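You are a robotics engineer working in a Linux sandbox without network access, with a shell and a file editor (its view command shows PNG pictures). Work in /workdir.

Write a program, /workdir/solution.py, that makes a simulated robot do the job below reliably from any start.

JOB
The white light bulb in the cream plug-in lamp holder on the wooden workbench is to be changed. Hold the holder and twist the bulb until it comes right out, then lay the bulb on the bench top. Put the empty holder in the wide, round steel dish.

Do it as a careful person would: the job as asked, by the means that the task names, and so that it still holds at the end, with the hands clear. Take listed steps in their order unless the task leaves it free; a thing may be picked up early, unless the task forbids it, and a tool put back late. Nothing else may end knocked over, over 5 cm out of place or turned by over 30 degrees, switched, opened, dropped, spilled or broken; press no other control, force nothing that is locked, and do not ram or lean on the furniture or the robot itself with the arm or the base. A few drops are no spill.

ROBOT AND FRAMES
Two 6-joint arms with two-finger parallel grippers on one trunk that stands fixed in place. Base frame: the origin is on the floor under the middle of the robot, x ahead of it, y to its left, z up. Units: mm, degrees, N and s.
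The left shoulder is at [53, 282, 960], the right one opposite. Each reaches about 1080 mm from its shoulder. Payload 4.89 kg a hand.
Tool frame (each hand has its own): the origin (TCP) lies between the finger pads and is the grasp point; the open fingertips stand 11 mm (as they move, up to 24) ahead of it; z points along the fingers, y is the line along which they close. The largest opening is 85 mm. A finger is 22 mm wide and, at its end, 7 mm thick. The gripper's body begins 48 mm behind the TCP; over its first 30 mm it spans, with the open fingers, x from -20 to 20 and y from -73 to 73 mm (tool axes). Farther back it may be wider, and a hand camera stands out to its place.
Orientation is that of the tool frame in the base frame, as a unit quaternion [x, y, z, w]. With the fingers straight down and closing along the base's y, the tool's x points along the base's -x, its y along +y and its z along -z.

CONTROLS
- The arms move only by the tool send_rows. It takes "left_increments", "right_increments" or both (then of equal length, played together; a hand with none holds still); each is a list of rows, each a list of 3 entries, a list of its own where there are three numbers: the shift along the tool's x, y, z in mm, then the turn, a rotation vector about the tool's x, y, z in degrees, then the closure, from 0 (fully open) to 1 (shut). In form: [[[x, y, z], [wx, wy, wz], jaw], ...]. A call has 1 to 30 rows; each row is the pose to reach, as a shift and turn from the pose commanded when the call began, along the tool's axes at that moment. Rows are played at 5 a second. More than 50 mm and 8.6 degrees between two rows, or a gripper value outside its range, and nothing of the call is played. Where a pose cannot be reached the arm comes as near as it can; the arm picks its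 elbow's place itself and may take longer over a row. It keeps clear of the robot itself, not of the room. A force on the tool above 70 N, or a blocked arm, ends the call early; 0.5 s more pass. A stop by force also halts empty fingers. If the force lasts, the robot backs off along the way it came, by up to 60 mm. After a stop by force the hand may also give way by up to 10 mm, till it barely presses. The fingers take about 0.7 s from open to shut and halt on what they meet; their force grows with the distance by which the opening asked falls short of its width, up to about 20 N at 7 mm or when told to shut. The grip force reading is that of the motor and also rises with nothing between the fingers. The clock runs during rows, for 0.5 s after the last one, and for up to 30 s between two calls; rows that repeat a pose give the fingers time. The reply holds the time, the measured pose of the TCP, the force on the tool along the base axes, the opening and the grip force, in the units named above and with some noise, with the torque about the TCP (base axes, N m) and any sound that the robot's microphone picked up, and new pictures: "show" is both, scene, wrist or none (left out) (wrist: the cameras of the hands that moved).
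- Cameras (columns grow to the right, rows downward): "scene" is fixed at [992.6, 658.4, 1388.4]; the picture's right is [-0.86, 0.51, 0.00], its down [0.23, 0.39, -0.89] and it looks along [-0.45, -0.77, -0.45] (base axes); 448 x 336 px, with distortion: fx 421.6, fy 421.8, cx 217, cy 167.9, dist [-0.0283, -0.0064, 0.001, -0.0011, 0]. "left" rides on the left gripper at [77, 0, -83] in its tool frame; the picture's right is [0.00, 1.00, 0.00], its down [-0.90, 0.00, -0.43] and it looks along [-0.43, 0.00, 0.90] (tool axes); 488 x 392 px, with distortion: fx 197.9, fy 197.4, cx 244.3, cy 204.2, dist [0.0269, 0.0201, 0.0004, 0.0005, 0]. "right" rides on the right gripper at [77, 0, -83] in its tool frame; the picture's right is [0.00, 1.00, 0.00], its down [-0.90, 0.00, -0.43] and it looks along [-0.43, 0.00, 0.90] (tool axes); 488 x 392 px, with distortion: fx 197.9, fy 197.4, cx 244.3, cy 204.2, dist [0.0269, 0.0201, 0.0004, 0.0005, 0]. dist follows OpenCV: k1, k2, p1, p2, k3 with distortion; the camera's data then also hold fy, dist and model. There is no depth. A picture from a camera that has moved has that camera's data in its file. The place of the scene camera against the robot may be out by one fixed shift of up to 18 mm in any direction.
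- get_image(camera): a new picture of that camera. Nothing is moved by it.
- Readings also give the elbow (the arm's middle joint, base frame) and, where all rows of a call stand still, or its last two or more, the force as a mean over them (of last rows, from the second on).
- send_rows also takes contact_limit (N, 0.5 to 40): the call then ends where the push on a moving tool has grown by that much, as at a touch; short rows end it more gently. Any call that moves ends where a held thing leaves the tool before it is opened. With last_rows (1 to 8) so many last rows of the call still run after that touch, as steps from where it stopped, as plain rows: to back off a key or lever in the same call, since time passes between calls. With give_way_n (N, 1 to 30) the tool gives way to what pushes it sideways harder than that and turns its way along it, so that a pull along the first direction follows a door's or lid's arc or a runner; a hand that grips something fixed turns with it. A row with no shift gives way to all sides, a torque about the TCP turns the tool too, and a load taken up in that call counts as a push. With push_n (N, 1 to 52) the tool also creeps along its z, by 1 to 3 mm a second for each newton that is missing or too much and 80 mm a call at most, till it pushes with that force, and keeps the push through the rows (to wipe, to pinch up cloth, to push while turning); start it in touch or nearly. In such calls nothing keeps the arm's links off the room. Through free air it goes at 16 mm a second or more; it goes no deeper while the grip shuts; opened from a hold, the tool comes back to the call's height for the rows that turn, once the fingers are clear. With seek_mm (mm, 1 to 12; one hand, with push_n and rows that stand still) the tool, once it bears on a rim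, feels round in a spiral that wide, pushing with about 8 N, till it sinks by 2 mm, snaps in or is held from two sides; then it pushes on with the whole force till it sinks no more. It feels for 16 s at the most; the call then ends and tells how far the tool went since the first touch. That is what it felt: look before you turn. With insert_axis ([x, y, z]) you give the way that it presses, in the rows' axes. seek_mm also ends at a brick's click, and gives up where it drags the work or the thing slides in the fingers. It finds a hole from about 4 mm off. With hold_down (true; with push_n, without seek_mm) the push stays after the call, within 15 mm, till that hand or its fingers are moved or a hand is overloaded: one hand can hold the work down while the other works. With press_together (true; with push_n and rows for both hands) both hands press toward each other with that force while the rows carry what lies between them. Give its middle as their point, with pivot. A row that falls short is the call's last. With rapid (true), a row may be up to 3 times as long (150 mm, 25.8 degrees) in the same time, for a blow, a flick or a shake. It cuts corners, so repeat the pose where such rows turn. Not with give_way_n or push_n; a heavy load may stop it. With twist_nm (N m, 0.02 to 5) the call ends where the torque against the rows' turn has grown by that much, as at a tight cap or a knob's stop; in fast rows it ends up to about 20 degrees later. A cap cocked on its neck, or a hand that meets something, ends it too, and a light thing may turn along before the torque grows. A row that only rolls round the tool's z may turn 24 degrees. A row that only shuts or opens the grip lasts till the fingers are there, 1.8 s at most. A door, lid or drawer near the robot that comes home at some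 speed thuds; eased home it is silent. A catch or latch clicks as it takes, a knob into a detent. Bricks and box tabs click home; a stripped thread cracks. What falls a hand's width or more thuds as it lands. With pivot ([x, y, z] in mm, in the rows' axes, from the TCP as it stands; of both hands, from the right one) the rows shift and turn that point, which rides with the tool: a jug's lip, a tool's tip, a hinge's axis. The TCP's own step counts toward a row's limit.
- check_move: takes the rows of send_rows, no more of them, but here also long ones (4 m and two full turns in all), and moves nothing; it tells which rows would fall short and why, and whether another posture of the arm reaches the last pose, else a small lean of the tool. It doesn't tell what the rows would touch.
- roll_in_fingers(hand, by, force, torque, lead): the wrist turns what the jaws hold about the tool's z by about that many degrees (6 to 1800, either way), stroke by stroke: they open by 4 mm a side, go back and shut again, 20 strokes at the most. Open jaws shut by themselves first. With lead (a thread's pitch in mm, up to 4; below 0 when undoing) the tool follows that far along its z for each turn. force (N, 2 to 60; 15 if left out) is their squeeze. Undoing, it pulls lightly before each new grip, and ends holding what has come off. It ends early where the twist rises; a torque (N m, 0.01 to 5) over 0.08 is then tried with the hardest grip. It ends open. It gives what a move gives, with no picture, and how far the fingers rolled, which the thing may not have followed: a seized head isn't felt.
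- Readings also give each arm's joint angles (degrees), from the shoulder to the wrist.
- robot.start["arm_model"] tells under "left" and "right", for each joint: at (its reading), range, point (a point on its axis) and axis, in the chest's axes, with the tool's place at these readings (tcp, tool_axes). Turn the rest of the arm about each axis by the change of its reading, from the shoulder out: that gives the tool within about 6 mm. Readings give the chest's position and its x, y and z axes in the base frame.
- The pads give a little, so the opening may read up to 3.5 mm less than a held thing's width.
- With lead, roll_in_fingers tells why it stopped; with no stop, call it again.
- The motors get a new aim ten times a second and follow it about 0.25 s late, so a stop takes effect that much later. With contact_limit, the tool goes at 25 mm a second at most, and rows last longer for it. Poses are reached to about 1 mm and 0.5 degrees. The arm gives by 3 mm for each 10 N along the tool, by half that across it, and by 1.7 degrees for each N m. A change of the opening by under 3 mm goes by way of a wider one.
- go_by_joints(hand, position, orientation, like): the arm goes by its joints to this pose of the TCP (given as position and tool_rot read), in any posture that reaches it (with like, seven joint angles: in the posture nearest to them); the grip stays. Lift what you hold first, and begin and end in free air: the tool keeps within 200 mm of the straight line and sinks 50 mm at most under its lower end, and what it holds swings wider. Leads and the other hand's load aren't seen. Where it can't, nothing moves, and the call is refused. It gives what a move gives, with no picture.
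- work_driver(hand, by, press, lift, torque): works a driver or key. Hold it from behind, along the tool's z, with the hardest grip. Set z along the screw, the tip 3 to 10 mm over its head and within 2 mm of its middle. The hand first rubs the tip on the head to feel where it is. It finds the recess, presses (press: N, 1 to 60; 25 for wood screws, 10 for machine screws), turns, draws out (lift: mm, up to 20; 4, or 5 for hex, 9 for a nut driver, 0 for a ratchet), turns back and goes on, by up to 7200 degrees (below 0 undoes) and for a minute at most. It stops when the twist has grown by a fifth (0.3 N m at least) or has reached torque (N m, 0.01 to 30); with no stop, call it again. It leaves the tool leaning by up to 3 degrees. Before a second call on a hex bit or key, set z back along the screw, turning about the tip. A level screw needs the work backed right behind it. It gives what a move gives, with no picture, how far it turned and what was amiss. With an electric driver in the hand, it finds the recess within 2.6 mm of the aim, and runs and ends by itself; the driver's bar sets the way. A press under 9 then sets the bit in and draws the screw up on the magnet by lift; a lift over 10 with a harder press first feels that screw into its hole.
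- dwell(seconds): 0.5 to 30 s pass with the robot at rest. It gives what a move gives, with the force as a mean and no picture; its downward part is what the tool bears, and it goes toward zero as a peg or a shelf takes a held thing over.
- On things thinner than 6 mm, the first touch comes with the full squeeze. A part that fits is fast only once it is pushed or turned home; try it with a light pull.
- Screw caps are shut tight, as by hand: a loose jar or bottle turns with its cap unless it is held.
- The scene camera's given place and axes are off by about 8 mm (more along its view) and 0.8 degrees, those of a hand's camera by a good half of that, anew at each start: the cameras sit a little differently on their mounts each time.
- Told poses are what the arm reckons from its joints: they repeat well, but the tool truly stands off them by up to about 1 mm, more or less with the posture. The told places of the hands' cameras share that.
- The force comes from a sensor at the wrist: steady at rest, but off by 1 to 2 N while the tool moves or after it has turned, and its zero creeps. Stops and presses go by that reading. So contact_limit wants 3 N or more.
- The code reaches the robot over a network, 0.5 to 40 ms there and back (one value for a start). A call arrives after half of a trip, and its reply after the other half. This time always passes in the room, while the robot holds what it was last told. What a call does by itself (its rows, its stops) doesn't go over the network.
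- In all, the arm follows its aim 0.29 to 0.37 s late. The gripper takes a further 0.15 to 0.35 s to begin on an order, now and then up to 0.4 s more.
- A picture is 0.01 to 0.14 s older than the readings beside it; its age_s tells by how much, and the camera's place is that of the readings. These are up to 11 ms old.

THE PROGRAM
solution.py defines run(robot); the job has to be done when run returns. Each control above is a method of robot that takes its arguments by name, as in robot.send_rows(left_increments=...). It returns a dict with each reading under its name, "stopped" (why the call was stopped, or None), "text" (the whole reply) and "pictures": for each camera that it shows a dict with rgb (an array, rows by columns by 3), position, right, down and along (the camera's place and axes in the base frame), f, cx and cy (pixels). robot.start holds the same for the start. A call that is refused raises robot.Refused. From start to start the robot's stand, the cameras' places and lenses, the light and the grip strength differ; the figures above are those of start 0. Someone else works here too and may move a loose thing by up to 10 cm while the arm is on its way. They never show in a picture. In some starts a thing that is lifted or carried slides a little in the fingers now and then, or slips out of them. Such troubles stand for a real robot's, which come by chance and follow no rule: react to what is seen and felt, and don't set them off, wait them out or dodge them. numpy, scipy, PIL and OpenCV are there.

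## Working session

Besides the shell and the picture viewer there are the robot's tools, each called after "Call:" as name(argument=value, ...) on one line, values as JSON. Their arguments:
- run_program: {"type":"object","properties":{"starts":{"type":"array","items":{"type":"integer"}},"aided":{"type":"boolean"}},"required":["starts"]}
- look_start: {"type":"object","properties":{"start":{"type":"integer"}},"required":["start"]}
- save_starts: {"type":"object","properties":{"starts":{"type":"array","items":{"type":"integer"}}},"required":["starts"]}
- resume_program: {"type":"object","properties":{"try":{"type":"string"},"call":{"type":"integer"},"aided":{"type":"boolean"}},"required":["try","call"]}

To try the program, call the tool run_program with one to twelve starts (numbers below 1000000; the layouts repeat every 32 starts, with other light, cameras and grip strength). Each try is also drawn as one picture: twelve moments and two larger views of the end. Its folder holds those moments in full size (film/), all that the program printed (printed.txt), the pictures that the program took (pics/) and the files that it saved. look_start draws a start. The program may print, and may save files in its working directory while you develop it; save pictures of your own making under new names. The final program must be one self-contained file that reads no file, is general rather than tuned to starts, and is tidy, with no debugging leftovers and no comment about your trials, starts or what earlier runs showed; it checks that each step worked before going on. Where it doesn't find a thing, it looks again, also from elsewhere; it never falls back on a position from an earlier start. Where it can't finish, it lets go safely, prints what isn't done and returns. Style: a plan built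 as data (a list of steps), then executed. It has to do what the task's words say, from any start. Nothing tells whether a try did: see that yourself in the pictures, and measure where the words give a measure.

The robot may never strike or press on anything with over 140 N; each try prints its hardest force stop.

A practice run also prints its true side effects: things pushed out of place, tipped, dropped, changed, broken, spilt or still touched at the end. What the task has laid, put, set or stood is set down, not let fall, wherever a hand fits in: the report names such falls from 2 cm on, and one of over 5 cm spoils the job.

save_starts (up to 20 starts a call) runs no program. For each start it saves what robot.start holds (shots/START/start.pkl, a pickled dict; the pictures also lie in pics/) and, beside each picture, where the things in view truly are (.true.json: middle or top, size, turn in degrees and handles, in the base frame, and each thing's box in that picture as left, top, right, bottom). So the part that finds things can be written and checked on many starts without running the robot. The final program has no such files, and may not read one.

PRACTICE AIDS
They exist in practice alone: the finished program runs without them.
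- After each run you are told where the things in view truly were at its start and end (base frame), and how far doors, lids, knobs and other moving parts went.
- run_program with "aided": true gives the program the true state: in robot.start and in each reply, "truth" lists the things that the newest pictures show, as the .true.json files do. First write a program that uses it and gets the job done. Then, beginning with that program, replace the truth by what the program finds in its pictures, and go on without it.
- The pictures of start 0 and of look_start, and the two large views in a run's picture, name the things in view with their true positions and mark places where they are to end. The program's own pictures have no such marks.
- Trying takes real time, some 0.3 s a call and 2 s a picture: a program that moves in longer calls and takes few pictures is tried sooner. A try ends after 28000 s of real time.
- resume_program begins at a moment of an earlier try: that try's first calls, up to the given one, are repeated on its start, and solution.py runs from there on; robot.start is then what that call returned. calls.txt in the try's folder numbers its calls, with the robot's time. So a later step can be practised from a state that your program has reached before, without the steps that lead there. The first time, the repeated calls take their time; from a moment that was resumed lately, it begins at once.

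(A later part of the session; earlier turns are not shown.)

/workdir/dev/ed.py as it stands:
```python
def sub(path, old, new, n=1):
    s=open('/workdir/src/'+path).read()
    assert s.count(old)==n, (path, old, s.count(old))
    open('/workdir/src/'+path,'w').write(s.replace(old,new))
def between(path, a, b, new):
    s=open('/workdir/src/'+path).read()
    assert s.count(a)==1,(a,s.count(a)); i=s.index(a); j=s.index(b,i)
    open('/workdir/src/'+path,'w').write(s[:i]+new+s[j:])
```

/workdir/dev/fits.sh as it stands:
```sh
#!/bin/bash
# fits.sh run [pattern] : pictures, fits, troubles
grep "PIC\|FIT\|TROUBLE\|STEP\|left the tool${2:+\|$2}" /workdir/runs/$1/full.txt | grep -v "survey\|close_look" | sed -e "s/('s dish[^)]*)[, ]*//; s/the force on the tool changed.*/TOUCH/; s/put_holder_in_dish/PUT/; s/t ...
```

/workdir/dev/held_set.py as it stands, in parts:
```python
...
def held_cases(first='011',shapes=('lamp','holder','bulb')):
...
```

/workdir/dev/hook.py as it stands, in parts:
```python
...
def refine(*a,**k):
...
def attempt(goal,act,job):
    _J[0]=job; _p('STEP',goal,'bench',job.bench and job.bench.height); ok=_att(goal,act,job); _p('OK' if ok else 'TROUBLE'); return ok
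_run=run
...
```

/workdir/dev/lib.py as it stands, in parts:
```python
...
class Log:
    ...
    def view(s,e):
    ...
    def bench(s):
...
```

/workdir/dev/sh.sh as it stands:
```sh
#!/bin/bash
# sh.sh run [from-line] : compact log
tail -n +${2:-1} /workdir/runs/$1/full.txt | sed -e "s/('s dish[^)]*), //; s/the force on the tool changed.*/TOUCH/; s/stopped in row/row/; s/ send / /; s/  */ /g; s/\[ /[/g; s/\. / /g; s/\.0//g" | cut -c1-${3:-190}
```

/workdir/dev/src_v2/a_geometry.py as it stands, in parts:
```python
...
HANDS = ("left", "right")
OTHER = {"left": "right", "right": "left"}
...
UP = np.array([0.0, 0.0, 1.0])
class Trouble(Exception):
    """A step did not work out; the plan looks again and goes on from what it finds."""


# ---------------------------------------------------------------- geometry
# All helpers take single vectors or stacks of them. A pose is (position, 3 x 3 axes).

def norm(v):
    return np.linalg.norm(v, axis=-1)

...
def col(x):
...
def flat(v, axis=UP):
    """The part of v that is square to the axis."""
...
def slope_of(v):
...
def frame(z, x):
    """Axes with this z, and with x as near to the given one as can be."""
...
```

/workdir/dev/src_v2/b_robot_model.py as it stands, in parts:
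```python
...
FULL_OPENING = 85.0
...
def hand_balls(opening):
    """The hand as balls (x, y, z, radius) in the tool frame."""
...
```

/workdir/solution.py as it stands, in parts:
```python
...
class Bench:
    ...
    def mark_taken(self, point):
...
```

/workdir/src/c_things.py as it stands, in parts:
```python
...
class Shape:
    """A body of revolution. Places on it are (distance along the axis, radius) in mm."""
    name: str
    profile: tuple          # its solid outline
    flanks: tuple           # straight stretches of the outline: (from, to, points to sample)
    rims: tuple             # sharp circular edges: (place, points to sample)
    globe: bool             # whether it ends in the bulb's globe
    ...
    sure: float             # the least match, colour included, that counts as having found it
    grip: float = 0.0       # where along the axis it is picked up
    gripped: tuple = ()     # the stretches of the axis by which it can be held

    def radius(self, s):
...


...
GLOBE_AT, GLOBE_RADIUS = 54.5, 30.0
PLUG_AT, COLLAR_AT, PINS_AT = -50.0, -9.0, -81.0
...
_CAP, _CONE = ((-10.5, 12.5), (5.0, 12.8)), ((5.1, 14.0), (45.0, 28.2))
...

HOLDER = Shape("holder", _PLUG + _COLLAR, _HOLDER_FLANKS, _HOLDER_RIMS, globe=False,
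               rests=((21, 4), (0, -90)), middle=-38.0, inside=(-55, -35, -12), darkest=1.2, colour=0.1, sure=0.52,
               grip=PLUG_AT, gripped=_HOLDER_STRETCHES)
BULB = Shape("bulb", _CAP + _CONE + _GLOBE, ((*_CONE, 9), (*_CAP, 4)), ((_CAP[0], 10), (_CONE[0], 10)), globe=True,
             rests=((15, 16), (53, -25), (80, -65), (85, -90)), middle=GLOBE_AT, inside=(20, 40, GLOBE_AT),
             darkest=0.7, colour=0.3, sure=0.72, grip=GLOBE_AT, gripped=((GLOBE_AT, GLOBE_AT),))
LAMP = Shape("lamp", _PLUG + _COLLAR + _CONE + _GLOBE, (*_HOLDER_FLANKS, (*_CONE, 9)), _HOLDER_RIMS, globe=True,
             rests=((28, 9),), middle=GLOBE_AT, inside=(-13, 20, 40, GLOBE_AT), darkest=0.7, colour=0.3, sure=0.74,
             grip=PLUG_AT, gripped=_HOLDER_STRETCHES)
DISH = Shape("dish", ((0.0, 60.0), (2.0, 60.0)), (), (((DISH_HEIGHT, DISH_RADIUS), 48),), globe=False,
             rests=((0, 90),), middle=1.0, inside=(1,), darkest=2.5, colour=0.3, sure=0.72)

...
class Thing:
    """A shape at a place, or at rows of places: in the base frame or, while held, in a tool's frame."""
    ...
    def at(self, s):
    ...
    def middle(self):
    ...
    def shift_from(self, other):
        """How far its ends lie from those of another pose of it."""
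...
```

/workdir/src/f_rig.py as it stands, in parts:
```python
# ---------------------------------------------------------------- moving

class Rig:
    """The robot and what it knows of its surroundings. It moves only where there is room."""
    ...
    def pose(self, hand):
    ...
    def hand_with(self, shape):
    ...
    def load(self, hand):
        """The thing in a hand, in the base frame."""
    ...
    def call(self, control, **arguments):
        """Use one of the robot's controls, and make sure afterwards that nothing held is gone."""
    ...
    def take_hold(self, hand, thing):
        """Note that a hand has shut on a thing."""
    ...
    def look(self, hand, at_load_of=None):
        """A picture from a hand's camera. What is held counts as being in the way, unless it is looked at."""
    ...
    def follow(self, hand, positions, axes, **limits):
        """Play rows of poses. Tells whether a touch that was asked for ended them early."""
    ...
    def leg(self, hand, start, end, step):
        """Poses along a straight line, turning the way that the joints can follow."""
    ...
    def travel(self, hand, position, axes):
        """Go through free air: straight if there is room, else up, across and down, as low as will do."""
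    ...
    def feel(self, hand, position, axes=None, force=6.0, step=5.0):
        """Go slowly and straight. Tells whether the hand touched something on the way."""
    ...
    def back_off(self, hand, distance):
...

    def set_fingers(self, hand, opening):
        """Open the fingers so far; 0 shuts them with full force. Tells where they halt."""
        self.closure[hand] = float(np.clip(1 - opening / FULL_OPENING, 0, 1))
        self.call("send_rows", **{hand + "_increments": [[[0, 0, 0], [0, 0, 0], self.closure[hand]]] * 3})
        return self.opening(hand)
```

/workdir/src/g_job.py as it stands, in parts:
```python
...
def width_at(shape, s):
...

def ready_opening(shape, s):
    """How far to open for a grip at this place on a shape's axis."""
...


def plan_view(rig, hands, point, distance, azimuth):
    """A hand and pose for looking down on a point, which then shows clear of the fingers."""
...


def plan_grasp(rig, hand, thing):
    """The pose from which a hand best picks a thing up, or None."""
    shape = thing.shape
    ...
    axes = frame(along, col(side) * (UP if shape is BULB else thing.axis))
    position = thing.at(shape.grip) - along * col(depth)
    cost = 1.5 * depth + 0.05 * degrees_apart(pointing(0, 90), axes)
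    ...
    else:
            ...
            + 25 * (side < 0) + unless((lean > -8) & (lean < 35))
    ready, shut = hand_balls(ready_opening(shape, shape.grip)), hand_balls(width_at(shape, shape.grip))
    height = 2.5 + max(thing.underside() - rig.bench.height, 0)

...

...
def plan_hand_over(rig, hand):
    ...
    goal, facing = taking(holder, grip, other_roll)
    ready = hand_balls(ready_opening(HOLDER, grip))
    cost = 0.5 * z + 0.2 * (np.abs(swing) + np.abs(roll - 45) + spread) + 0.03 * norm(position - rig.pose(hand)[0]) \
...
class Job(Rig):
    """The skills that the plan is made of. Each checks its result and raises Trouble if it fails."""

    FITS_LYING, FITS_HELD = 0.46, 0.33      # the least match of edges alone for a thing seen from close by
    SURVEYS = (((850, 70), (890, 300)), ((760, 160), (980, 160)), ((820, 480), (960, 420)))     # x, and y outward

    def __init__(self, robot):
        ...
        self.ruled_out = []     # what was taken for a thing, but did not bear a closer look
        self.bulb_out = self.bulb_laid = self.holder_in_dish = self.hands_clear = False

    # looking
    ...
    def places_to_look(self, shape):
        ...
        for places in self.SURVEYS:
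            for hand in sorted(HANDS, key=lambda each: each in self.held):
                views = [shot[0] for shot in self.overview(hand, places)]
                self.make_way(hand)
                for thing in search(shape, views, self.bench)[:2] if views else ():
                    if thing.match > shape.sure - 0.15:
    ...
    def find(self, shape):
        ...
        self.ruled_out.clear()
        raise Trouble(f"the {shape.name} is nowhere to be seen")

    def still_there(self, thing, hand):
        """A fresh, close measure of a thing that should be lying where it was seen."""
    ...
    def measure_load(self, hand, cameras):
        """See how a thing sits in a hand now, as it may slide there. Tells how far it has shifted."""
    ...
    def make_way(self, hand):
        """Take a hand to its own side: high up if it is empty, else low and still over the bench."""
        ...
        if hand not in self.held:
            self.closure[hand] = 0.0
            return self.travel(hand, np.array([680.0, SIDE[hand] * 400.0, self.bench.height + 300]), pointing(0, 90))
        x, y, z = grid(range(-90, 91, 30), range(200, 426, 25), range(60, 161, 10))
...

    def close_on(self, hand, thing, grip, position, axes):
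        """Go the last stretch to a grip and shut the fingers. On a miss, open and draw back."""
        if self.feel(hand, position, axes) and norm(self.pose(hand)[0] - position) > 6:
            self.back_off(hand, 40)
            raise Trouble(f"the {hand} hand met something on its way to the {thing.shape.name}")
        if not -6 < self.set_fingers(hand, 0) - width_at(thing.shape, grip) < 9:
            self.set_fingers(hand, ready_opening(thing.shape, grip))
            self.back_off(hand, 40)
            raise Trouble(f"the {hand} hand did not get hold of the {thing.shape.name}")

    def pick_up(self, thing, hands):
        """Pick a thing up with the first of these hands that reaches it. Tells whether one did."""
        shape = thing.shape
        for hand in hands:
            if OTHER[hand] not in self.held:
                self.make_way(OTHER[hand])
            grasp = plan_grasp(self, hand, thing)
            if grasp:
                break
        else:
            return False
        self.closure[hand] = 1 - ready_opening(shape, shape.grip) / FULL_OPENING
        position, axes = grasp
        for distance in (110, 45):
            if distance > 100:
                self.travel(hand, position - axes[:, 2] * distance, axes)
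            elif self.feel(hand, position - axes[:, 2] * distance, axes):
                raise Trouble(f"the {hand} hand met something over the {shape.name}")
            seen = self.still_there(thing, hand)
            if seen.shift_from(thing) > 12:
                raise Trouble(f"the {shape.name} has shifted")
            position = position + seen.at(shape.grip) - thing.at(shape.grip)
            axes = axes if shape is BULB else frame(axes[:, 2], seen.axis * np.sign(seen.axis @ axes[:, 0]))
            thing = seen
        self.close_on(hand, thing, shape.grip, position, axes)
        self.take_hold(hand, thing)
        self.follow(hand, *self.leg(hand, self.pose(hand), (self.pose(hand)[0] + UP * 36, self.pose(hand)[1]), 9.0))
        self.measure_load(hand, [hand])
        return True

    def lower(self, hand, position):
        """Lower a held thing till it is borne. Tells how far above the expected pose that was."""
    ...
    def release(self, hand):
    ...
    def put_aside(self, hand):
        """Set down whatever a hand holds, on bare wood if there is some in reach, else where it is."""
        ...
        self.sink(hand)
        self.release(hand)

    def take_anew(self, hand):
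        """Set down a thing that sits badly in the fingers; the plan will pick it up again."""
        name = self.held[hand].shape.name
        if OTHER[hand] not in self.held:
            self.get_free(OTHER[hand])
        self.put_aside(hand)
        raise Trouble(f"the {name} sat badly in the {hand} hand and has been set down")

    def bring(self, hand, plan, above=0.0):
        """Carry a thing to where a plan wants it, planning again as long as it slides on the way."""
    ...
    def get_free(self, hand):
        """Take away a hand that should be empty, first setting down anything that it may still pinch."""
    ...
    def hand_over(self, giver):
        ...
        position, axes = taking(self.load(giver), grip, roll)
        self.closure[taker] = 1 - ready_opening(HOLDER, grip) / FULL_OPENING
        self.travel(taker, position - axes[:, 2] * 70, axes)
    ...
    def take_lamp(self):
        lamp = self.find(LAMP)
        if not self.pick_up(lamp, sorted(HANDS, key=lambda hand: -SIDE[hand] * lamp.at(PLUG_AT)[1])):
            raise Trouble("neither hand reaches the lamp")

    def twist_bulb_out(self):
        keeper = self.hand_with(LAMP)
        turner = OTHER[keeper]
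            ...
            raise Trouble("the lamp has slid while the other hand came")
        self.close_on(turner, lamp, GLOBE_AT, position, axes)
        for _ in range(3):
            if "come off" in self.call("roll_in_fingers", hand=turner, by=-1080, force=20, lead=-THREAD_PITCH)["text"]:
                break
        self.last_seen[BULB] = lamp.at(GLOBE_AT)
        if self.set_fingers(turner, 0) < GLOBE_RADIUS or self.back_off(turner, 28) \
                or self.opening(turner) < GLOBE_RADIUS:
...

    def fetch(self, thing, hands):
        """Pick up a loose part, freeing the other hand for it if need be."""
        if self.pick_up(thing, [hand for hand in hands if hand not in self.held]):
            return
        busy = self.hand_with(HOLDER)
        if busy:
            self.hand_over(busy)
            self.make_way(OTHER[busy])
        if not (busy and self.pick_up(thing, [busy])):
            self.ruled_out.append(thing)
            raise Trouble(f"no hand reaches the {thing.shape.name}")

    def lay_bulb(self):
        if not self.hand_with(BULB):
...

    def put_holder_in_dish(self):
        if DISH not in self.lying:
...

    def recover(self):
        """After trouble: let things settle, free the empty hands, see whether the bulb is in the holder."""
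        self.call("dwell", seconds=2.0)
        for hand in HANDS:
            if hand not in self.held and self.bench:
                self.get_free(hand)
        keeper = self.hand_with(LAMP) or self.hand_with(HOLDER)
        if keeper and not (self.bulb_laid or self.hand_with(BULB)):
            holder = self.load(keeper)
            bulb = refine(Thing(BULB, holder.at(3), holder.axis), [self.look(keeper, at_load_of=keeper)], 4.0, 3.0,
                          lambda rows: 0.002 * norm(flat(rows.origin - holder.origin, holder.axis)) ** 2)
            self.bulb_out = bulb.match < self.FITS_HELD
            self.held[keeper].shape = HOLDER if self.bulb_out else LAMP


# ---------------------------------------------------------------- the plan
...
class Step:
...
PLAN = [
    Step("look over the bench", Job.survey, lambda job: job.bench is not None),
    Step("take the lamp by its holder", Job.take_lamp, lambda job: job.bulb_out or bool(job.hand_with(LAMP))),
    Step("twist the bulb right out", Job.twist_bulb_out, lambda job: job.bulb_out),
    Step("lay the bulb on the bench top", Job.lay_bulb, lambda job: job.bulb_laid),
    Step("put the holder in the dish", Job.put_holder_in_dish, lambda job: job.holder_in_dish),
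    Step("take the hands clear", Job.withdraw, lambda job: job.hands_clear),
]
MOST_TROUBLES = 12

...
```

```bash
cd /workdir; grep -h -A1 "PIC [0-9]* recover" runs/*/full.txt | grep -v "^--" | sed -e "s/('s dish[^)]*)[, ]*//" | cut -c1-150 | paste - - | awk '{$1="";print}' | cut -c1-220 | awk 'NR<=60' | sed -e 's/PIC [0-9]* recover//; s/ at \[.*az/ az/' | sort -t= -k2 | awk 'NR%2==0'
```

```text
 #53  left [('holder', [821.0, 410.0, 947.0], 60), ] 169.5 FIT bulb m=0.20 az -96 sl 25 err [ 6.7 123.3 -31.9]
 #42  left [('holder', [821.0, 409.0, 947.0], 61), ('t bulb', [741.0, 13.0, 905.0], 74)] 140.6 FIT bulb m=0.21 az -92 sl 30 err [ 68.8 324.1 80.5]
 #267  left [('holder', [907.0, 425.0, 935.0], 144), ] 669.0 FIT bulb m=0.23 az 164 sl -20 err [-12. 221.8 -57.9]
 #189  left [('holder', [911.0, 426.0, 945.0], 128), ] 483.4 FIT bulb m=0.30 az 173 sl -14 err [ 4.6 224.5 -47.8]
```

```bash
cd /workdir; cat dev/t6.py; cat dev/held_set.py | head -30
```

```text
exec(open('/workdir/dev/held_set.py').read())
rng=np.random.default_rng(int(sys.argv[2]) if len(sys.argv)>2 else 0); R=[]; T=[]; t0=time.time()
for c in held_cases(shapes=sys.argv[1].split(',')):
    v=c['L'].view(c['e']); t=c['truth']; P,A=c['pose']
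    # real prior, and a disturbed one
    s=-50. if t.shape is not BULB else GLOBE_AT
    if c['opening']>37 and t.shape is not BULB: s=-8.
    ax=turn(A[:,1],rng.uniform(-70,70))@t.axis; dist=Thing(t.shape,t.at(s)+A@(rng.uniform(-8,8,3)*[1,0,1])-ax*s,ax)
    for k,b in enumerate((c['prior'],dist)):
        if k and t.shape is BULB: continue
        f=in_fingers(b,[v],P,A,c['opening']); R.append((f.match,f.shift_from(t),angle_between(f.axis,t.axis)))
        if R[-1][1]>5.5 or f.match<0.33:
            print(c['name'],k,t.shape.name,'m %.2f shift %.1f ang %.0f'%R[-1]); im=draw(v,[f],1.5,crop=100); cv2.putText(im,c['name']+' %d'%k,(5,18),0,0.55,(0,255,255),1); T.append(im)
R=np.array(R); np.set_printoptions(precision=2); print(len(R),'%.1fs each'%((time.time()-t0)/len(R)),np.percentile(R,[0,10,50,90,100],axis=0).T)
if T: tile(T[:15],5)
exec(open('/workdir/dev/lib.py').read())
import os
def held_cases(first='011',shapes=('lamp','holder','bulb')):
    for run in sorted(os.listdir('/workdir/runs')):
        if run<first or not os.path.exists(f'/workdir/runs/{run}/log.pkl'): continue
        L=Log(run)
        for i,e in enumerate(L.log):
            if 'measure_load' not in e['tag'] or e['cam'] not in e['held']: continue
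            h=e['cam']; n,o,a=e['held'][h]
            if n not in shapes or e['state'][h+'_gripper_width']<25: continue
            t=true_held(L,e,h)
            if t is None: continue
            pose=L.pose(e['state'],h)
            nx=L.log[i+1] if i+1<len(L.log) else None
            other=nx if nx and nx['tag']==e['tag'] and nx['cam']!=h and nx['cam'] not in nx['held'] else None
            yield dict(name=f'{run[9:]}/{i}',L=L,e=e,other=other,hand=h,truth=t,prior=Thing(SH[n],o,a).carried(*pose),pose=pose,opening=e['state'][h+'_gripper_width'])
```

```bash
cd /workdir; cat > dev/t12.py <<'E'
exec(open('/workdir/dev/held_set.py').read())
R={'lamp':[],'holder':[]}
for c in held_cases(first='012',shapes=('lamp','holder')):
    v=c['L'].view(c['e']); holder=c['truth']
    bulb = refine(Thing(BULB, holder.at(3), holder.axis), [v], 4.0, 3.0,
                          lambda rows: 0.002 * norm(flat(rows.origin - holder.origin, holder.axis)) ** 2)
    R[holder.shape.name].append((round(bulb.match,2),c['name'],c['e']['tag'][-28:]))
np.set_printoptions(precision=2)
for k,r in R.items():
    r.sort(); print(k,len(r),np.percentile([x[0] for x in r],[0,5,25,50,75,95,100])); print(r[:6] if k=='lamp' else r[-8:])
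E
time python3 dev/t12.py
```

```text
lamp 87 [0.07 0.49 0.54 0.57 0.61 0.65 0.68]
[(0.07, '0/54', '_bulb_out/bring/measure_load'), (0.44, '32/8', 'ke_lamp/pick_up/measure_load'), (0.45, '15/8', 'ke_lamp/pick_up/measure_load'), (0.47, '1/8', 'ke_lamp/pick_up/measure_load'), (0.49, '38/9', 'twist_bulb_out/measure_load'), (0.49, '42/8', 'ke_lamp/pick_up/measure_load')]
holder 107 [0.06 0.09 0.14 0.17 0.28 0.41 0.45]
[(0.4, '17/21', '_holder_in_dish/measure_load'), (0.4, '38/25', 'r_in_dish/bring/measure_load'), (0.41, '1/12', 'twist_bulb_out/measure_load'), (0.41, '42/20', '_holder_in_dish/measure_load'), (0.43, '14/21', '_holder_in_dish/measure_load'), (0.43, '16/25', '_holder_in_dish/measure_load'), (0.43, '20/22', '_holder_in_dish/measure_load'), (0.45, '23/20', 'r_in_dish/bring/measure_load')]
real	0m34.280s
user	0m49.393s
sys	0m4.528s
```

```bash
cd /workdir; cp -r src dev/src_v3; cd dev; cat > e6.py <<'E'
from ed import *
G='g_job.py'
sub('a_geometry.py','''    """A step did not work out; the plan looks again and goes on from what it finds."""
''','''    """A step did not work out; the plan looks again and goes on from what it finds."""
    weight = 1      # how much of the plan's patience it uses up


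class Lost(Trouble):
    """A thing has been looked for all over the bench, in vain."""
    weight = 4
''')
# ways to grip
sub('c_things.py','''    grip: float = 0.0       # where along the axis it is picked up
''','''    grips: tuple = ()       # ways to pick it up, the usual one first: (place on the axis, opening to spare)
''')
between('c_things.py','HOLDER = Shape(','DISH = Shape(','''HOLDER = Shape("holder", _PLUG + _COLLAR, _HOLDER_FLANKS, _HOLDER_RIMS, globe=False,
               rests=((21, 4), (0, -90)), middle=-38.0, inside=(-55, -35, -12), darkest=1.2, colour=0.1, sure=0.52,
               grips=((PLUG_AT, 20), (PLUG_AT, 8), (COLLAR_AT, 10)), gripped=_HOLDER_STRETCHES)
BULB = Shape("bulb", _CAP + _CONE + _GLOBE, ((*_CONE, 9), (*_CAP, 4)), ((_CAP[0], 10), (_CONE[0], 10)), globe=True,
             rests=((15, 16), (53, -25), (80, -65), (85, -90)), middle=GLOBE_AT, inside=(20, 40, GLOBE_AT),
             darkest=0.7, colour=0.3, sure=0.72, grips=((GLOBE_AT, 25), (GLOBE_AT, 10)),
             gripped=((GLOBE_AT, GLOBE_AT),))
LAMP = Shape("lamp", _PLUG + _COLLAR + _CONE + _GLOBE, (*_HOLDER_FLANKS, (*_CONE, 9)), _HOLDER_RIMS, globe=True,
             rests=((28, 9),), middle=GLOBE_AT, inside=(-13, 20, 40, GLOBE_AT), darkest=0.7, colour=0.3, sure=0.74,
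             grips=((PLUG_AT, 20), (PLUG_AT, 8), (PLUG_AT + 8, 8)), gripped=_HOLDER_STRETCHES)
''')
between(G,'def ready_opening','def plan_view','')
sub(G,'''def plan_grasp(rig, hand, thing):
    """The pose from which a hand best picks a thing up, or None."""''','''def plan_grasp(rig, hand, thing, grip, opening):
    """The pose from which a hand, opened so far, best takes a thing at this place on its axis; or None."""''')
sub(G,"position = thing.at(shape.grip) - along * col(depth)","position = thing.at(grip) - along * col(depth)")
sub(G,"hand_balls(ready_opening(shape, shape.grip)), hand_balls(width_at(shape, shape.grip))","hand_balls(opening), hand_balls(width_at(shape, grip))")
sub(G,"ready = hand_balls(ready_opening(HOLDER, grip))","ready = hand_balls(width_at(HOLDER, grip) + 20)")
sub(G,"self.closure[taker] = 1 - ready_opening(HOLDER, grip) / FULL_OPENING","self.order_opening(taker, width_at(HOLDER, grip) + 20)")
between(G,'    def close_on(','    def lower(','''    def close_on(self, hand, thing, grip, position, axes):
        """Go the last stretch to a grip and shut the fingers. On a miss, open and draw back."""
        opening = self.opening(hand)
        if self.feel(hand, position, axes) and norm(self.pose(hand)[0] - position) > 6:
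            miss = "met something on its way to"
        elif not -6 < self.set_fingers(hand, 0) - width_at(thing.shape, grip) < 9:
            miss = "did not get hold of"
            self.set_fingers(hand, opening)
        else:
            self.misses = 0
            return
        self.misses += 1
        self.back_off(hand, 40)
        raise Trouble(f"the {hand} hand {miss} the {thing.shape.name}")

    def pick_up(self, thing, hands):
        """Pick a thing up with the first of these hands that reaches it. Tells whether one did."""
        shape = thing.shape
        grip, spare = shape.grips[self.misses % len(shape.grips)]
        opening = width_at(shape, grip) + spare
        for hand in hands:
            if OTHER[hand] not in self.held:
                self.make_way(OTHER[hand])
            grasp = plan_grasp(self, hand, thing, grip, opening)
            if grasp:
                break
        else:
            return False
        self.order_opening(hand, opening)
        position, axes = grasp
        for distance in (110, 45):
            if distance > 100:
                self.travel(hand, position - axes[:, 2] * distance, axes)
            elif self.feel(hand, position - axes[:, 2] * distance, axes):
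                raise Trouble(f"the {hand} hand met something over the {shape.name}")
            seen = self.still_there(thing, hand)
            if seen.shift_from(thing) > 12:
                raise Trouble(f"the {shape.name} has shifted")
            position = position + seen.at(grip) - thing.at(grip)
            axes = axes if shape is BULB else frame(axes[:, 2], seen.axis * np.sign(seen.axis @ axes[:, 0]))
            thing = seen
        self.close_on(hand, thing, grip, position, axes)
        self.take_hold(hand, thing)
        position, axes = self.pose(hand)
        self.follow(hand, *self.leg(hand, (position, axes), (position + UP * 36, axes), 9.0))
        self.measure_load(hand, [hand])
        return True

''')
sub('f_rig.py','''    def set_fingers(self, hand, opening):
        """Open the fingers so far; 0 shuts them with full force. Tells where they halt."""
        self.closure[hand] = float(np.clip(1 - opening / FULL_OPENING, 0, 1))
''','''    def order_opening(self, hand, opening):
        """Have the fingers open so far during the moves to come."""
        self.closure[hand] = float(np.clip(1 - opening / FULL_OPENING, 0, 1))

    def set_fingers(self, hand, opening):
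        """Open the fingers so far; 0 shuts them with full force. Tells where they halt."""
        self.order_opening(hand, opening)
''')
sub(G,"            self.closure[hand] = 0.0\n","            self.order_opening(hand, FULL_OPENING)\n")
# state
sub(G,'''        self.bulb_out = self.bulb_laid = self.holder_in_dish = self.hands_clear = False
''','''        self.misses = 0         # how many grips in a row have failed
        self.bulb_loosened = self.bulb_out = self.bulb_laid = self.bulb_seen_lying = False
        self.holder_in_dish = self.hands_clear = False
''')
sub(G,'''    FITS_LYING, FITS_HELD = 0.46, 0.33      # the least match of edges alone for a thing seen from close by
''','''    FITS_LYING, FITS_HELD, FITS_IN_HOLDER = 0.46, 0.33, 0.40    # the least match of edges for a thing close by
''')
sub(G,'''            for hand in sorted(HANDS, key=lambda each: each in self.held):
                views''','''            for hand in sorted(HANDS, key=lambda each: each in self.held):
                if hand in self.held:
                    self.put_aside(hand)
                views''')
sub(G,'raise Trouble(f"the {shape.name} is nowhere to be seen")','raise Lost(f"the {shape.name} is nowhere to be seen")')
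sub(G,'''        lamp = self.find(LAMP)
        if not''','''        try:
            lamp = self.find(LAMP)
        except Lost:
            self.bulb_out = self.bulb_loosened      # a loosened lamp falls apart when it drops
            raise
        if not''')
sub(G,'''        self.close_on(turner, lamp, GLOBE_AT, position, axes)
''','''        self.close_on(turner, lamp, GLOBE_AT, position, axes)
        self.bulb_loosened = True
        self.last_seen[BULB], self.last_seen[HOLDER] = lamp.at(GLOBE_AT), lamp.origin
''')
sub(G,'''        self.last_seen[BULB] = lamp.at(GLOBE_AT)
''','')
between(G,'    def fetch(','    def lay_bulb(','''    def fetch(self, thing, hands):
        """Pick up a loose part, freeing the other hand for it if need be."""
        busy = list(self.held)
        if self.pick_up(thing, [hand for hand in hands if hand not in busy]):
            return
        for hand in busy:
            self.put_aside(hand)
        if not self.pick_up(thing, busy):
            self.ruled_out.append(thing)
            raise Trouble(f"no hand reaches the {thing.shape.name}")

''')
between(G,'''        self.release(hand)
        bulb = self.find(BULB)''','    def put_holder_in_dish','''        self.release(hand)
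        self.bulb_laid = True

    def check_bulb(self):
        bulb = self.find(BULB)
        if bulb.middle()[2] > self.bench.height + GLOBE_RADIUS + 9 or slope_of(bulb.axis) < -10:
            self.bulb_laid = False
            raise Trouble("the bulb is not lying flat on the bench top")
        self.bulb_seen_lying = True

''')
between(G,'    def recover(','\n\n# -------','''    def recover(self):
        """After trouble: let things settle, free the empty hands and make sure where the bulb is."""
        self.bulb_seen_lying = False
        self.call("dwell", seconds=2.0)
        for hand in HANDS:
            if hand not in self.held and self.bench:
                self.get_free(hand)
        keeper = self.hand_with(LAMP)
        if keeper and self.bulb_loosened:
            lamp = self.load(keeper)
            bulb = refine(Thing(BULB, lamp.at(3), lamp.axis), [self.look(keeper, at_load_of=keeper)], 4.0, 3.0,
                          lambda rows: 0.002 * norm(flat(rows.origin - lamp.origin, lamp.axis)) ** 2)
            if bulb.match < self.FITS_IN_HOLDER:
                self.bulb_out, self.held[keeper].shape = True, HOLDER
''')
sub(G,'''    Step("put the holder in the dish"''','''    Step("see that the bulb lies there", Job.check_bulb, lambda job: job.bulb_seen_lying),
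    Step("put the holder in the dish"''')
s=open('/workdir/src/'+G).read(); i=s.index('MOST_TROUBLES = 12')
open('/workdir/src/'+G,'w').write(s[:i]+'''PATIENCE = 16


def attempt(goal, act, job):
    """Do one thing. Tells the weight of the trouble that ended it, or 0 if there was none."""
    try:
        act(job)
        return 0
    except Trouble as trouble:
        print(f"{goal}: {trouble}")
        return trouble.weight


def insist(goal, act, job):
    for _ in range(3):
        if not attempt(goal, act, job):
            return


def run(robot):
    """Always do the first step that is not done, so that a lost thing sends the job back to it."""
    job, patience = Job(robot), PATIENCE
    while patience > 0:
        step = next((step for step in PLAN if not step.done(job)), None)
        if step is None:
            print("Done: the bulb lies on the bench top and the empty holder is in the dish.")
            return
        trouble = attempt(step.goal, step.act, job)
        if trouble:
            patience -= trouble
            insist("recover", Job.recover, job)
    if job.bench:
        insist("let go safely", Job.withdraw, job)
    print("Not done: " + "; ".join(step.goal for step in PLAN if not step.done(job)) + ".")
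''')
E
python3 e6.py; sed -i "s/_p('OK' if ok else 'TROUBLE')/_p('TROUBLE' if ok else 'OK')/" hook.py; cd ..; grep -n "ready_opening\|shape.grip\b" src/*; sed -n '/def make_way/,/def close_on/p' src/g_job.py
```

```text
    def make_way(self, hand):
        """Take a hand to its own side: high up if it is empty, else low and still over the bench."""
        position, axes = self.pose(hand)
        if hand not in self.held:
            self.order_opening(hand, FULL_OPENING)
            return self.travel(hand, np.array([680.0, SIDE[hand] * 400.0, self.bench.height + 300]), pointing(0, 90))
        x, y, z = grid(range(-90, 91, 30), range(200, 426, 25), range(60, 161, 10))
        goals = np.column_stack([position[0] + x, SIDE[hand] * y, self.bench.height + z])
        cost = 0.5 * z - 0.2 * y + 0.1 * np.abs(x) - 0.3 * np.minimum(self.bench.inward(goals), 120)
        i = cheapest(cost, lambda rows: self.hindrance(hand, goals[rows], np.tile(axes, (len(rows), 1, 1)), self.tool(hand)))
        if i is not None:
            self.travel(hand, goals[i], axes)

    def close_on(self, hand, thing, grip, position, axes):
```

```bash
cd /workdir/dev; python3 - <<'E'
from ed import *
sub('g_job.py','''            raise Trouble("the bulb is not lying flat on the bench top")
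''','''            raise Trouble("the bulb is not lying flat on the bench top")
        self.bench.mark_taken(bulb.middle())
''')
E
cat > scen.py <<'E'
_SCEN={
 0:[('lay_bulb/make_way','sen',0,'drop','b')],
 2:[('lay_bulb/lower','sen',0,'drop','h'),('put_holder_in_dish/bring/travel','sen',0,'dish',[-60,70,0])],
 3:[('lay_bulb/lower','sen',1,'drop','b'),('put_holder_in_dish/bring/measure_load','get',0,'drop','h')],
 4:[('hand_over/make_way','sen',1,'drop','h')],
 5:[('twist_bulb_out/back_off','sen',0,'drop','l')],
 7:[('hand_over/close_on','sen',0,'drop','h'),('put_holder_in_dish/bring/travel','sen',0,'drop','h')],
}
E
cd ..; cat dev/keys.py dev/scen.py dev/inject_body.py > dev/inject.py; dev/build.sh dev dev/inject.py; python3 -m pyflakes solution.py 2>/dev/null | head
```

```text
1588 solution.py
```

Call:
run_program(starts=[0,2,3,4,5,7], aided=true)

```text
start 0: the program ran to its end; ended at 324 s after 120 calls; force stops 0; side effects: none; picture: runs/016_start0/film.png
truly, at the start (base frame, mm): plug-in lamp holder middle [873.0, 133.0, 901.0], turned 56.0 degrees; steel parts dish middle [830.0, -200.0, 901.0], turned 0.0 degrees; order card middle [743.0, -350.0, 880.0], turned -96.0 degrees; pencil middle [723.0, 30.0, 884.0], turned -82.0 degrees
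truly, at the end (base frame, mm): plug-in lamp holder middle [830.0, -206.0, 912.0], turned 79.0 degrees; steel parts dish middle [830.0, -200.0, 901.0], turned 0.0 degrees; order card middle [743.0, -350.0, 880.0], turned -96.0 degrees; order card middle [768.0, -510.0, 880.0], turned -86.0 degrees; light bulb middle [774.0, 225.0, 905.0], turned 178.0 degrees; ink pad middle [898.0, -380.0, 888.0], turned 0.0 degrees; rubber stamp middle [898.0, -510.0, 919.0], turned -85.0 degrees; bare pine moulding middle [913.0, 350.0, 888.0], turned 90.0 degrees
truly, parts that move: right finishing bench drawer slides from 0 (shut) to 385 (open) mm: 0 at the start, 0 to 0 on the way, 0 at the end; glass cleaner trigger turns from 0 (shut) to 20 (open) degrees: -0 at the start, -0 to -0 on the way, -0 at the end; parcel scale tare button slides from 0 (shut) to 2 (open) mm: -0 at the start, -0 to -0 on the way, -0 at the end; vice screw bar turns from 0 (shut) to 200 (open) degrees: -0 at the start, -0 to -0 on the way, -0 at the end; vice jaw slides from 0 (shut) to 80 (open) mm: -0 at the start, -0 to -0 on the way, -0 at the end
twist the bulb right out: the lamp is gone from the left hand
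inject drop b
lay the bulb on the bench top: the bulb is gone from the right hand
lay the bulb on the bench top: the bulb sat badly in the right hand and has been set down
Done: the bulb lies on the bench top and the empty holder is in the dish.

start 2: the program ran to its end; ended at 354 s after 133 calls; force stops 0; side effects: none; picture: runs/016_start2/film.png
truly, at the start (base frame, mm): plug-in lamp holder middle [923.0, 133.0, 901.0], turned 56.0 degrees; steel parts dish middle [880.0, -200.0, 901.0], turned 0.0 degrees; order card middle [793.0, -350.0, 880.0], turned -96.0 degrees
truly, at the end (base frame, mm): plug-in lamp holder middle [880.0, -199.0, 912.0], turned 154.0 degrees; steel parts dish middle [880.0, -200.0, 901.0], turned 0.0 degrees; order card middle [793.0, -350.0, 880.0], turned -96.0 degrees; order card middle [818.0, -510.0, 880.0], turned -86.0 degrees; light bulb middle [825.0, 233.0, 905.0], turned 108.0 degrees; ink pad middle [948.0, -380.0, 888.0], turned 0.0 degrees; rubber stamp middle [948.0, -510.0, 919.0], turned -85.0 degrees; bare pine moulding middle [963.0, 350.0, 888.0], turned 90.0 degrees
truly, parts that move: parcel scale tare button slides from 0 (shut) to 2 (open) mm: -0 at the start, -0 to -0 on the way, -0 at the end; glass cleaner trigger turns from 0 (shut) to 20 (open) degrees: -0 at the start, -0 to -0 on the way, -0 at the end; vice jaw slides from 0 (shut) to 80 (open) mm: -0 at the start, -0 to -0 on the way, -0 at the end; vice screw bar turns from 0 (shut) to 200 (open) degrees: -0 at the start, -0 to -0 on the way, -0 at the end
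take the lamp by its holder: the lamp is gone from the left hand
recover: the left hand was stopped: stopped in row 1 (left hand): the held thing left the tool; the commanded pose is now the measured one
inject drop h
lay the bulb on the bench top: the holder is gone from the left hand
inject dish [-60, 70, 0]
put the holder in the dish: the dish is not where it was seen
Done: the bulb lies on the bench top and the empty holder is in the dish.

start 3: the program ran to its end; ended at 307 s after 116 calls; force stops 0; side effects: none; picture: runs/016_start3/film.png
truly, at the start (base frame, mm): plug-in lamp holder middle [873.0, 133.0, 901.0], turned 56.0 degrees; steel parts dish middle [830.0, -200.0, 901.0], turned 0.0 degrees; order card middle [743.0, -350.0, 880.0], turned -96.0 degrees; pencil middle [723.0, 30.0, 884.0], turned -82.0 degrees
truly, at the end (base frame, mm): plug-in lamp holder middle [820.0, -200.0, 912.0], turned 79.0 degrees; steel parts dish middle [830.0, -200.0, 901.0], turned 0.0 degrees; order card middle [743.0, -350.0, 880.0], turned -96.0 degrees; sanding block middle [798.0, 510.0, 895.0], turned -20.0 degrees; order card middle [768.0, -510.0, 880.0], turned -86.0 degrees; light bulb middle [751.0, 233.0, 905.0], turned 177.0 degrees; ink pad middle [898.0, -380.0, 888.0], turned 0.0 degrees; rubber stamp middle [898.0, -510.0, 919.0], turned -85.0 degrees; bare pine moulding middle [913.0, 350.0, 888.0], turned 90.0 degrees; vice jaw middle [683.0, 770.0, 950.0], slid to -0.0 (shut 0.0, open 80.0)
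truly, parts that move: right finishing bench drawer slides from 0 (shut) to 385 (open) mm: 0 at the start, 0 to 0 on the way, 0 at the end; parcel scale tare button slides from 0 (shut) to 2 (open) mm: -0 at the start, -0 to -0 on the way, -0 at the end; vice jaw slides from 0 (shut) to 80 (open) mm: -0 at the start, -0 to -0 on the way, -0 at the end; vice screw bar turns from 0 (shut) to 200 (open) degrees: -0 at the start, -0 to -0 on the way, -0 at the end
inject drop b
lay the bulb on the bench top: the bulb is gone from the right hand
lay the bulb on the bench top: the bulb sat badly in the right hand and has been set down
inject drop h
put the holder in the dish: the holder is gone from the right hand
Done: the bulb lies on the bench top and the empty holder is in the dish.

start 4: the program ran to its end; ended at 287 s after 104 calls; force stops 0; side effects: none; picture: runs/016_start4/film.png
truly, at the start (base frame, mm): plug-in lamp holder middle [973.0, 133.0, 901.0], turned 56.0 degrees; steel parts dish middle [930.0, -200.0, 901.0], turned 0.0 degrees
truly, at the end (base frame, mm): plug-in lamp holder middle [933.0, -199.0, 912.0], turned -96.0 degrees; steel parts dish middle [930.0, -200.0, 901.0], turned 0.0 degrees; order card middle [843.0, -350.0, 880.0], turned -96.0 degrees; light bulb middle [859.0, 264.0, 905.0], turned 114.0 degrees; order card middle [868.0, -510.0, 880.0], turned -86.0 degrees; sanding block middle [898.0, 510.0, 895.0], turned -20.0 degrees; rubber stamp middle [998.0, -510.0, 919.0], turned -85.0 degrees; ink pad middle [998.0, -380.0, 888.0], turned 0.0 degrees; bare pine moulding middle [1013.0, 350.0, 888.0], turned 90.0 degrees
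truly, parts that move: vice jaw slides from 0 (shut) to 80 (open) mm: -0 at the start, -0 to -0 on the way, -0 at the end; vice screw bar turns from 0 (shut) to 200 (open) degrees: -0 at the start, -0 to -0 on the way, -0 at the end; glass cleaner trigger turns from 0 (shut) to 20 (open) degrees: -0 at the start, -0 to -0 on the way, -0 at the end
inject drop h
put the holder in the dish: the holder is gone from the right hand
Done: the bulb lies on the bench top and the empty holder is in the dish.

start 5: the program ran to its end; ended at 384 s after 142 calls; force stops 0; side effects: none; picture: runs/016_start5/film.png
truly, at the start (base frame, mm): plug-in lamp holder middle [923.0, 133.0, 901.0], turned 56.0 degrees; steel parts dish middle [880.0, -200.0, 901.0], turned 0.0 degrees; order card middle [793.0, -350.0, 880.0], turned -96.0 degrees
truly, at the end (base frame, mm): plug-in lamp holder middle [924.0, 268.0, 898.0], turned -13.0 degrees; steel parts dish middle [880.0, -200.0, 901.0], turned 0.0 degrees; light bulb middle [787.0, 292.0, 905.0], turned -132.0 degrees; order card middle [793.0, -350.0, 880.0], turned -96.0 degrees; order card middle [818.0, -510.0, 880.0], turned -86.0 degrees; sanding block middle [848.0, 510.0, 895.0], turned -20.0 degrees; ink pad middle [948.0, -380.0, 888.0], turned 0.0 degrees; rubber stamp middle [948.0, -510.0, 919.0], turned -85.0 degrees; bare pine moulding middle [963.0, 350.0, 888.0], turned 90.0 degrees; vice jaw middle [733.0, 770.0, 950.0], slid to -0.0 (shut 0.0, open 80.0)
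truly, parts that move: parcel scale tare button slides from 0 (shut) to 2 (open) mm: -0 at the start, -0 to -0 on the way, -0 at the end; vice jaw slides from 0 (shut) to 80 (open) mm: -0 at the start, -0 to -0 on the way, -0 at the end; vice screw bar turns from 0 (shut) to 200 (open) degrees: -0 at the start, -0 to -0 on the way, -0 at the end
inject drop l
twist the bulb right out: the lamp is gone from the left hand
take the lamp by its holder: the lamp has shifted
take the lamp by its holder: the left hand met something on its way to the lamp
take the lamp by its holder: neither hand reaches the lamp
take the lamp by its holder: neither hand reaches the lamp
take the lamp by its holder: neither hand reaches the lamp
take the lamp by its holder: neither hand reaches the lamp
take the lamp by its holder: neither hand reaches the lamp
take the lamp by its holder: neither hand reaches the lamp
take the lamp by its holder: neither hand reaches the lamp
take the lamp by its holder: neither hand reaches the lamp
take the lamp by its holder: neither hand reaches the lamp
take the lamp by its holder: neither hand reaches the lamp
take the lamp by its holder: neither hand reaches the lamp
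take the lamp by its holder: neither hand reaches the lamp
take the lamp by its holder: neither hand reaches the lamp
Not done: take the lamp by its holder; twist the bulb right out; lay the bulb on the bench top; see that the bulb lies there; put the holder in the dish.

start 7: the program ran to its end; ended at 975 s after 423 calls; force stops 0; side effects: none; picture: runs/016_start7/film.png
truly, at the start (base frame, mm): plug-in lamp holder middle [973.0, 133.0, 901.0], turned 56.0 degrees; steel parts dish middle [930.0, -200.0, 901.0], turned 0.0 degrees
truly, at the end (base frame, mm): plug-in lamp holder middle [939.0, 126.0, 898.0], turned -97.0 degrees; steel parts dish middle [930.0, -200.0, 901.0], turned 0.0 degrees; order card middle [843.0, -350.0, 880.0], turned -96.0 degrees; order card middle [868.0, -510.0, 880.0], turned -86.0 degrees; sanding block middle [898.0, 510.0, 895.0], turned -20.0 degrees; light bulb middle [887.0, 231.0, 905.0], turned 29.0 degrees; rubber stamp middle [998.0, -510.0, 919.0], turned -85.0 degrees; ink pad middle [998.0, -380.0, 888.0], turned 0.0 degrees; bare pine moulding middle [1013.0, 350.0, 888.0], turned 90.0 degrees
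truly, parts that move: vice jaw slides from 0 (shut) to 80 (open) mm: -0 at the start, -0 to -0 on the way, -0 at the end; vice screw bar turns from 0 (shut) to 200 (open) degrees: -0 at the start, -0 to -0 on the way, -0 at the end; parcel scale tare button slides from 0 (shut) to 2 (open) mm: -0 at the start, -0 to -0 on the way, -0 at the end; right finishing bench drawer slides from 0 (shut) to 385 (open) mm: 0 at the start, 0 to 0 on the way, 0 at the end; glass cleaner trigger turns from 0 (shut) to 20 (open) degrees: -0 at the start, -0 to -0 on the way, -0 at the end
inject drop h
put the holder in the dish: the holder is gone from the left hand
put the holder in the dish: no hand reaches the holder
put the holder in the dish: the holder is not where it was seen
put the holder in the dish: the holder is not where it was seen
put the holder in the dish: the holder is not where it was seen
put the holder in the dish: the holder is not where it was seen
put the holder in the dish: the holder is nowhere to be seen
put the holder in the dish: no hand reaches the holder
put the holder in the dish: the holder is nowhere to be seen
put the holder in the dish: no hand reaches the holder
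Not done: see that the bulb lies there; put the holder in the dish.
```

```bash
cd /workdir; dev/sh.sh 016_start5 1 230 | grep -A44 "INJECT drop" | grep -v "FIT\|make_way" | head -44 | cut -c1-200
```

```text
 107.4 INJECT drop l
 112.8 #31 twist_bulb_out/back_off/feel right 7 [831.7 199.8 1023.7] z [4 8 -5.] w 59.2 q [22 58 49 159 53 -155.] F [0, 0, -0.2] 
 112.8 TROUBLE
 112.8 STEP recover bench 879
 115.4 #32 dwel recover right 0 [831.7 199.9 1023.5] z [4 8 -5.] w 59.2 q [22 58 49 159 53 -155.] F [-0.5, -0.1, -0.2] 
 118.2 #33 recover/get_free/back_off/feel left 11 [875.6 352.6 998.9] z [1 -6 -8.] w 0 q [-16 44 55 95 52 54.] F [-0.1, 0.3, -0.1] 
 127.9 #35 recover/get_free/sink/feel right 26 [832.7 199.4 948.6] z [4 8 -5.] w 59.2 q [22 63 51 166 53 -155.] F [0.1, 0.3, -0.3] 
 130.7 #36 recover/get_free/sink/feel right 20 [831.1 200 922.8] z [4 8 -5.] w 59.2 q [22 65 52 168 53 -155.] F [0.2, -0.1, -0.2] row 12 (right hand): TOUCH
 132.6 #37 recover/get_free/set_fingers right 3 [831.2 199.7 923.5] z [4 8 -5.] w 81.2 q [22 65 52 168 53 -155.] F [0.7, 0.2, 2.2] 
 135.4 #38 recover/get_free/back_off/feel right 11 [813.2 159.8 948 ] z [4 8 -5.] w 81.5 q [20 58 63 171 52 -157.] F [-0.1, 0.4, -0.2] 
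 144.5 OK
 144.5 STEP take the lamp by its holder bench 879
 147.4 #41 take_lamp/find/close_look/travel left 11 [867.8 214.6 1050.7] z [-0 -0 -10.] w 85.2 q [5 53 26 78 90 -30.] F [1.4, -2.9, 2.5] 
 147.4 #42 PIC 12 take_lamp/find/close_look left [('holder', [924, 268, 898], 84), ('t bulb', [787, 292, 905], 74)]
 150.9 #43 take_lamp/find/close_look/travel left 14 [868 245.7 1050.8] z [0 0 -10.] w 85.2 q [3 51 30 81 90 38.] F [0.4, -1.1, 1.9] 
 150.9 #44 PIC 13 take_lamp/find/close_look left [('holder', [924, 268, 898], 84), ('t bulb', [787, 292, 905], 74)]
 150.9 SEARCH 2.3s lamp m=0.77 at [862.1 286.5 913.9] az 178 sl -3 err [-61.9 18.5 15.9] | lamp m=0.48 at [679.5 307.5 907.6] az -10 sl 1 err [-244.5 39.5 9.6] | lamp m=0.44 at [869.8 0.9 908.9] az 90
 150.9 PLAN plan_grasp 0.3s [872.1 286.1 914.5]
 155.9 #45 take_lamp/pick_up/travel left 8 [871.4 288.5 1024.9] z [0 -0 -10.] w 54 q [-0 48 38 87 89 -3.] F [1, -2.5, 2.1] 
 155.9 #46 PIC 14 take_lamp/pick_up/still_there left [('holder', [924, 268, 898], 84), ('t bulb', [787, 292, 905], 74)]
 155.9 TROUBLE
 155.9 STEP recover bench 879
 158.7 #47 dwel recover right 0 [681 -399.9 1179.4] z [0 -0 -10.] w 85.2 q [-10 16 66 82 90 -11.] F [2.5, -3.1, 3.7] 
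 161.5 #48 recover/get_free/back_off/feel left 11 [870.7 288.7 1074.5] z [0 -0 -10.] w 54 q [-0 50 28 79 89 -3.] F [0.2, 0.2, 0.2] 
 164.2 OK
 164.2 STEP take the lamp by its holder bench 879
 166.4 #50 take_lamp/find/close_look/travel left 8 [791.3 274.9 1050.8] z [0 -0 -10.] w 85.2 q [1 35 58 93 90 -34.] F [0.4, -0.5, 0.1] 
 166.4 #51 PIC 15 take_lamp/find/close_look left [('holder', [924, 268, 898], 84), ('t bulb', [787, 292, 905], 74)]
 170.1 #52 take_lamp/find/close_look/travel left 14 [791.4 307.4 1050.8] z [-0 0 -10.] w 85.2 q [-2 34 59 93 90 33.] F [-0.3, 1.1, -0.3] 
 170.1 #53 PIC 16 take_lamp/find/close_look left [('holder', [924, 268, 898], 84), ('t bulb', [787, 292, 905], 74)]
 170.1 SEARCH 3s lamp m=0.76 at [860.8 295.6 897.2] az -177 sl 10 err [-63.2 27.6 -0.8] | lamp m=0.46 at [782 66.7 903.5] az 94 sl 13 err [-142 -201.3 5.5] | lamp m=0.46 at [745.3 28.6 945.7] az 85 sl
 170.1 PLAN plan_grasp 0.8s [871.2 295.2 908.5]
 175.9 #54 take_lamp/pick_up/travel left 7 [875.2 286.6 1017.7] z [-0 1 -10.] w 54 q [1 53 30 81 94 4.] F [-0.3, 0.6, 0.3] 
 175.9 #55 PIC 17 take_lamp/pick_up/still_there left [('holder', [924, 268, 898], 84), ('t bulb', [787, 292, 905], 74)]
 179.4 #56 take_lamp/pick_up/feel left 13 [875.5 287.3 958 ] z [-1 1 -10.] w 54 q [1 53 39 89 94 2.] F [-0.2, 0.2, -0.1] 
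 179.4 #57 PIC 18 take_lamp/pick_up/still_there left [('holder', [924, 268, 898], 84), ('t bulb', [787, 292, 905], 74)]
```

```bash
cd /workdir; dev/sh.sh 016_start7 1 230 | grep -A44 "INJECT drop" | grep "SEARCH\|PLAN\|PIC\|TROU" | head -24| cut -c1-200; for s in 0 3; do dev/fits.sh 016_start$s INJECT | grep -A12 "INJECT drop b" | grep -A3 "pick_up/ML"; done
```

```text
 173.6 TROUBLE
 192.3 #63 PIC 20 check_bulb/find/close_look left [('holder', [939, 126, 898], 84), ('t bulb', [887, 231, 905], 74)]
 195.9 #65 PIC 21 check_bulb/find/close_look left [('holder', [939, 126, 898], 84), ('t bulb', [887, 231, 905], 74)]
 195.9 SEARCH 2s bulb m=0.96 at [886.6 229.7 908.4] az -121 sl 16 err [-0.4 -1.3 3.4] | bulb m=0.68 at [873.9 216.5 931.4] az -40 sl -76 err [-13.1 -14.5 26.4] | bulb m=0.64 at [886.5 227 924.7] az -1
 201.4 #67 PIC 22 put_holder_in_dish/find/close_look left [('holder', [939, 126, 898], 84), ('t bulb', [887, 231, 905], 74)]
 205.1 #69 PIC 23 put_holder_in_dish/find/close_look left [('holder', [939, 126, 898], 84), ('t bulb', [887, 231, 905], 74)]
 205.1 SEARCH 1.7s holder m=0.68 at [938.1 124.9 902 ] az 161 sl 6 err [-0.9 -1.1 4 ] | holder m=0.43 at [921 126.2 902.4] az -20 sl -6 err [-18 0.2 4.4] | holder m=0.39 at [920.8 -21.8 905.8] az 85 s
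 210.2 PLAN plan_grasp 0.3s None
 211.5 PLAN plan_grasp 0.2s None
 211.5 TROUBLE
 217 #74 PIC 24 check_bulb/find/close_look left [('holder', [939, 126, 898], 84), ('t bulb', [887, 231, 905], 74)]
 220.6 #76 PIC 25 check_bulb/find/close_look left [('holder', [939, 126, 898], 84), ('t bulb', [887, 231, 905], 74)]
 220.6 SEARCH 2.1s bulb m=0.94 at [886.5 229.6 908.5] az -121 sl 16 err [-0.5 -1.4 3.5] | bulb m=0.60 at [869.9 207.8 927.7] az 37 sl -58 err [-17.1 -23.2 22.7] | bulb m=0.59 at [893.7 206.6 907 ] az 
 226.2 #78 PIC 26 put_holder_in_dish/find/close_look left [('holder', [939, 126, 898], 84), ('t bulb', [887, 231, 905], 74)]
 229.4 #80 PIC 27 put_holder_in_dish/find/close_look left [('holder', [939, 126, 898], 84), ('t bulb', [887, 231, 905], 74)]
 229.4 SEARCH 2.2s holder m=0.74 at [938.7 124.8 901.8] az 161 sl 6 err [-0.3 -1.2 3.8] | holder m=0.46 at [917.6 -4.1 912.7] az -87 sl 8 err [-21.4 -130.1 14.7] | holder m=0.43 at [921.8 125.9 901.7]
 198.3 #66 PIC 23 lay_bulb/fetch/pick_up/ML right [(holder, [822, 411, 945], 59), (t bulb, [862, 225, 915], 74)]
 198.3 FIT bulb m=0.21 at [861.1 236.3 918.8] az -155 sl 9 err [-0.9 11.3 3.8] shift 51
 210.6 TROUBLE
 168.4 #55 PIC 19 lay_bulb/fetch/pick_up/ML right [(holder, [821, 407, 948], 65), (t bulb, [768, 188, 914], 77)]
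 168.4 FIT bulb m=0.18 at [757.8 161.8 942.5] az 49 sl 66 err [-10.2 -26.2 28.5] shift 93
 178.2 TROUBLE
```

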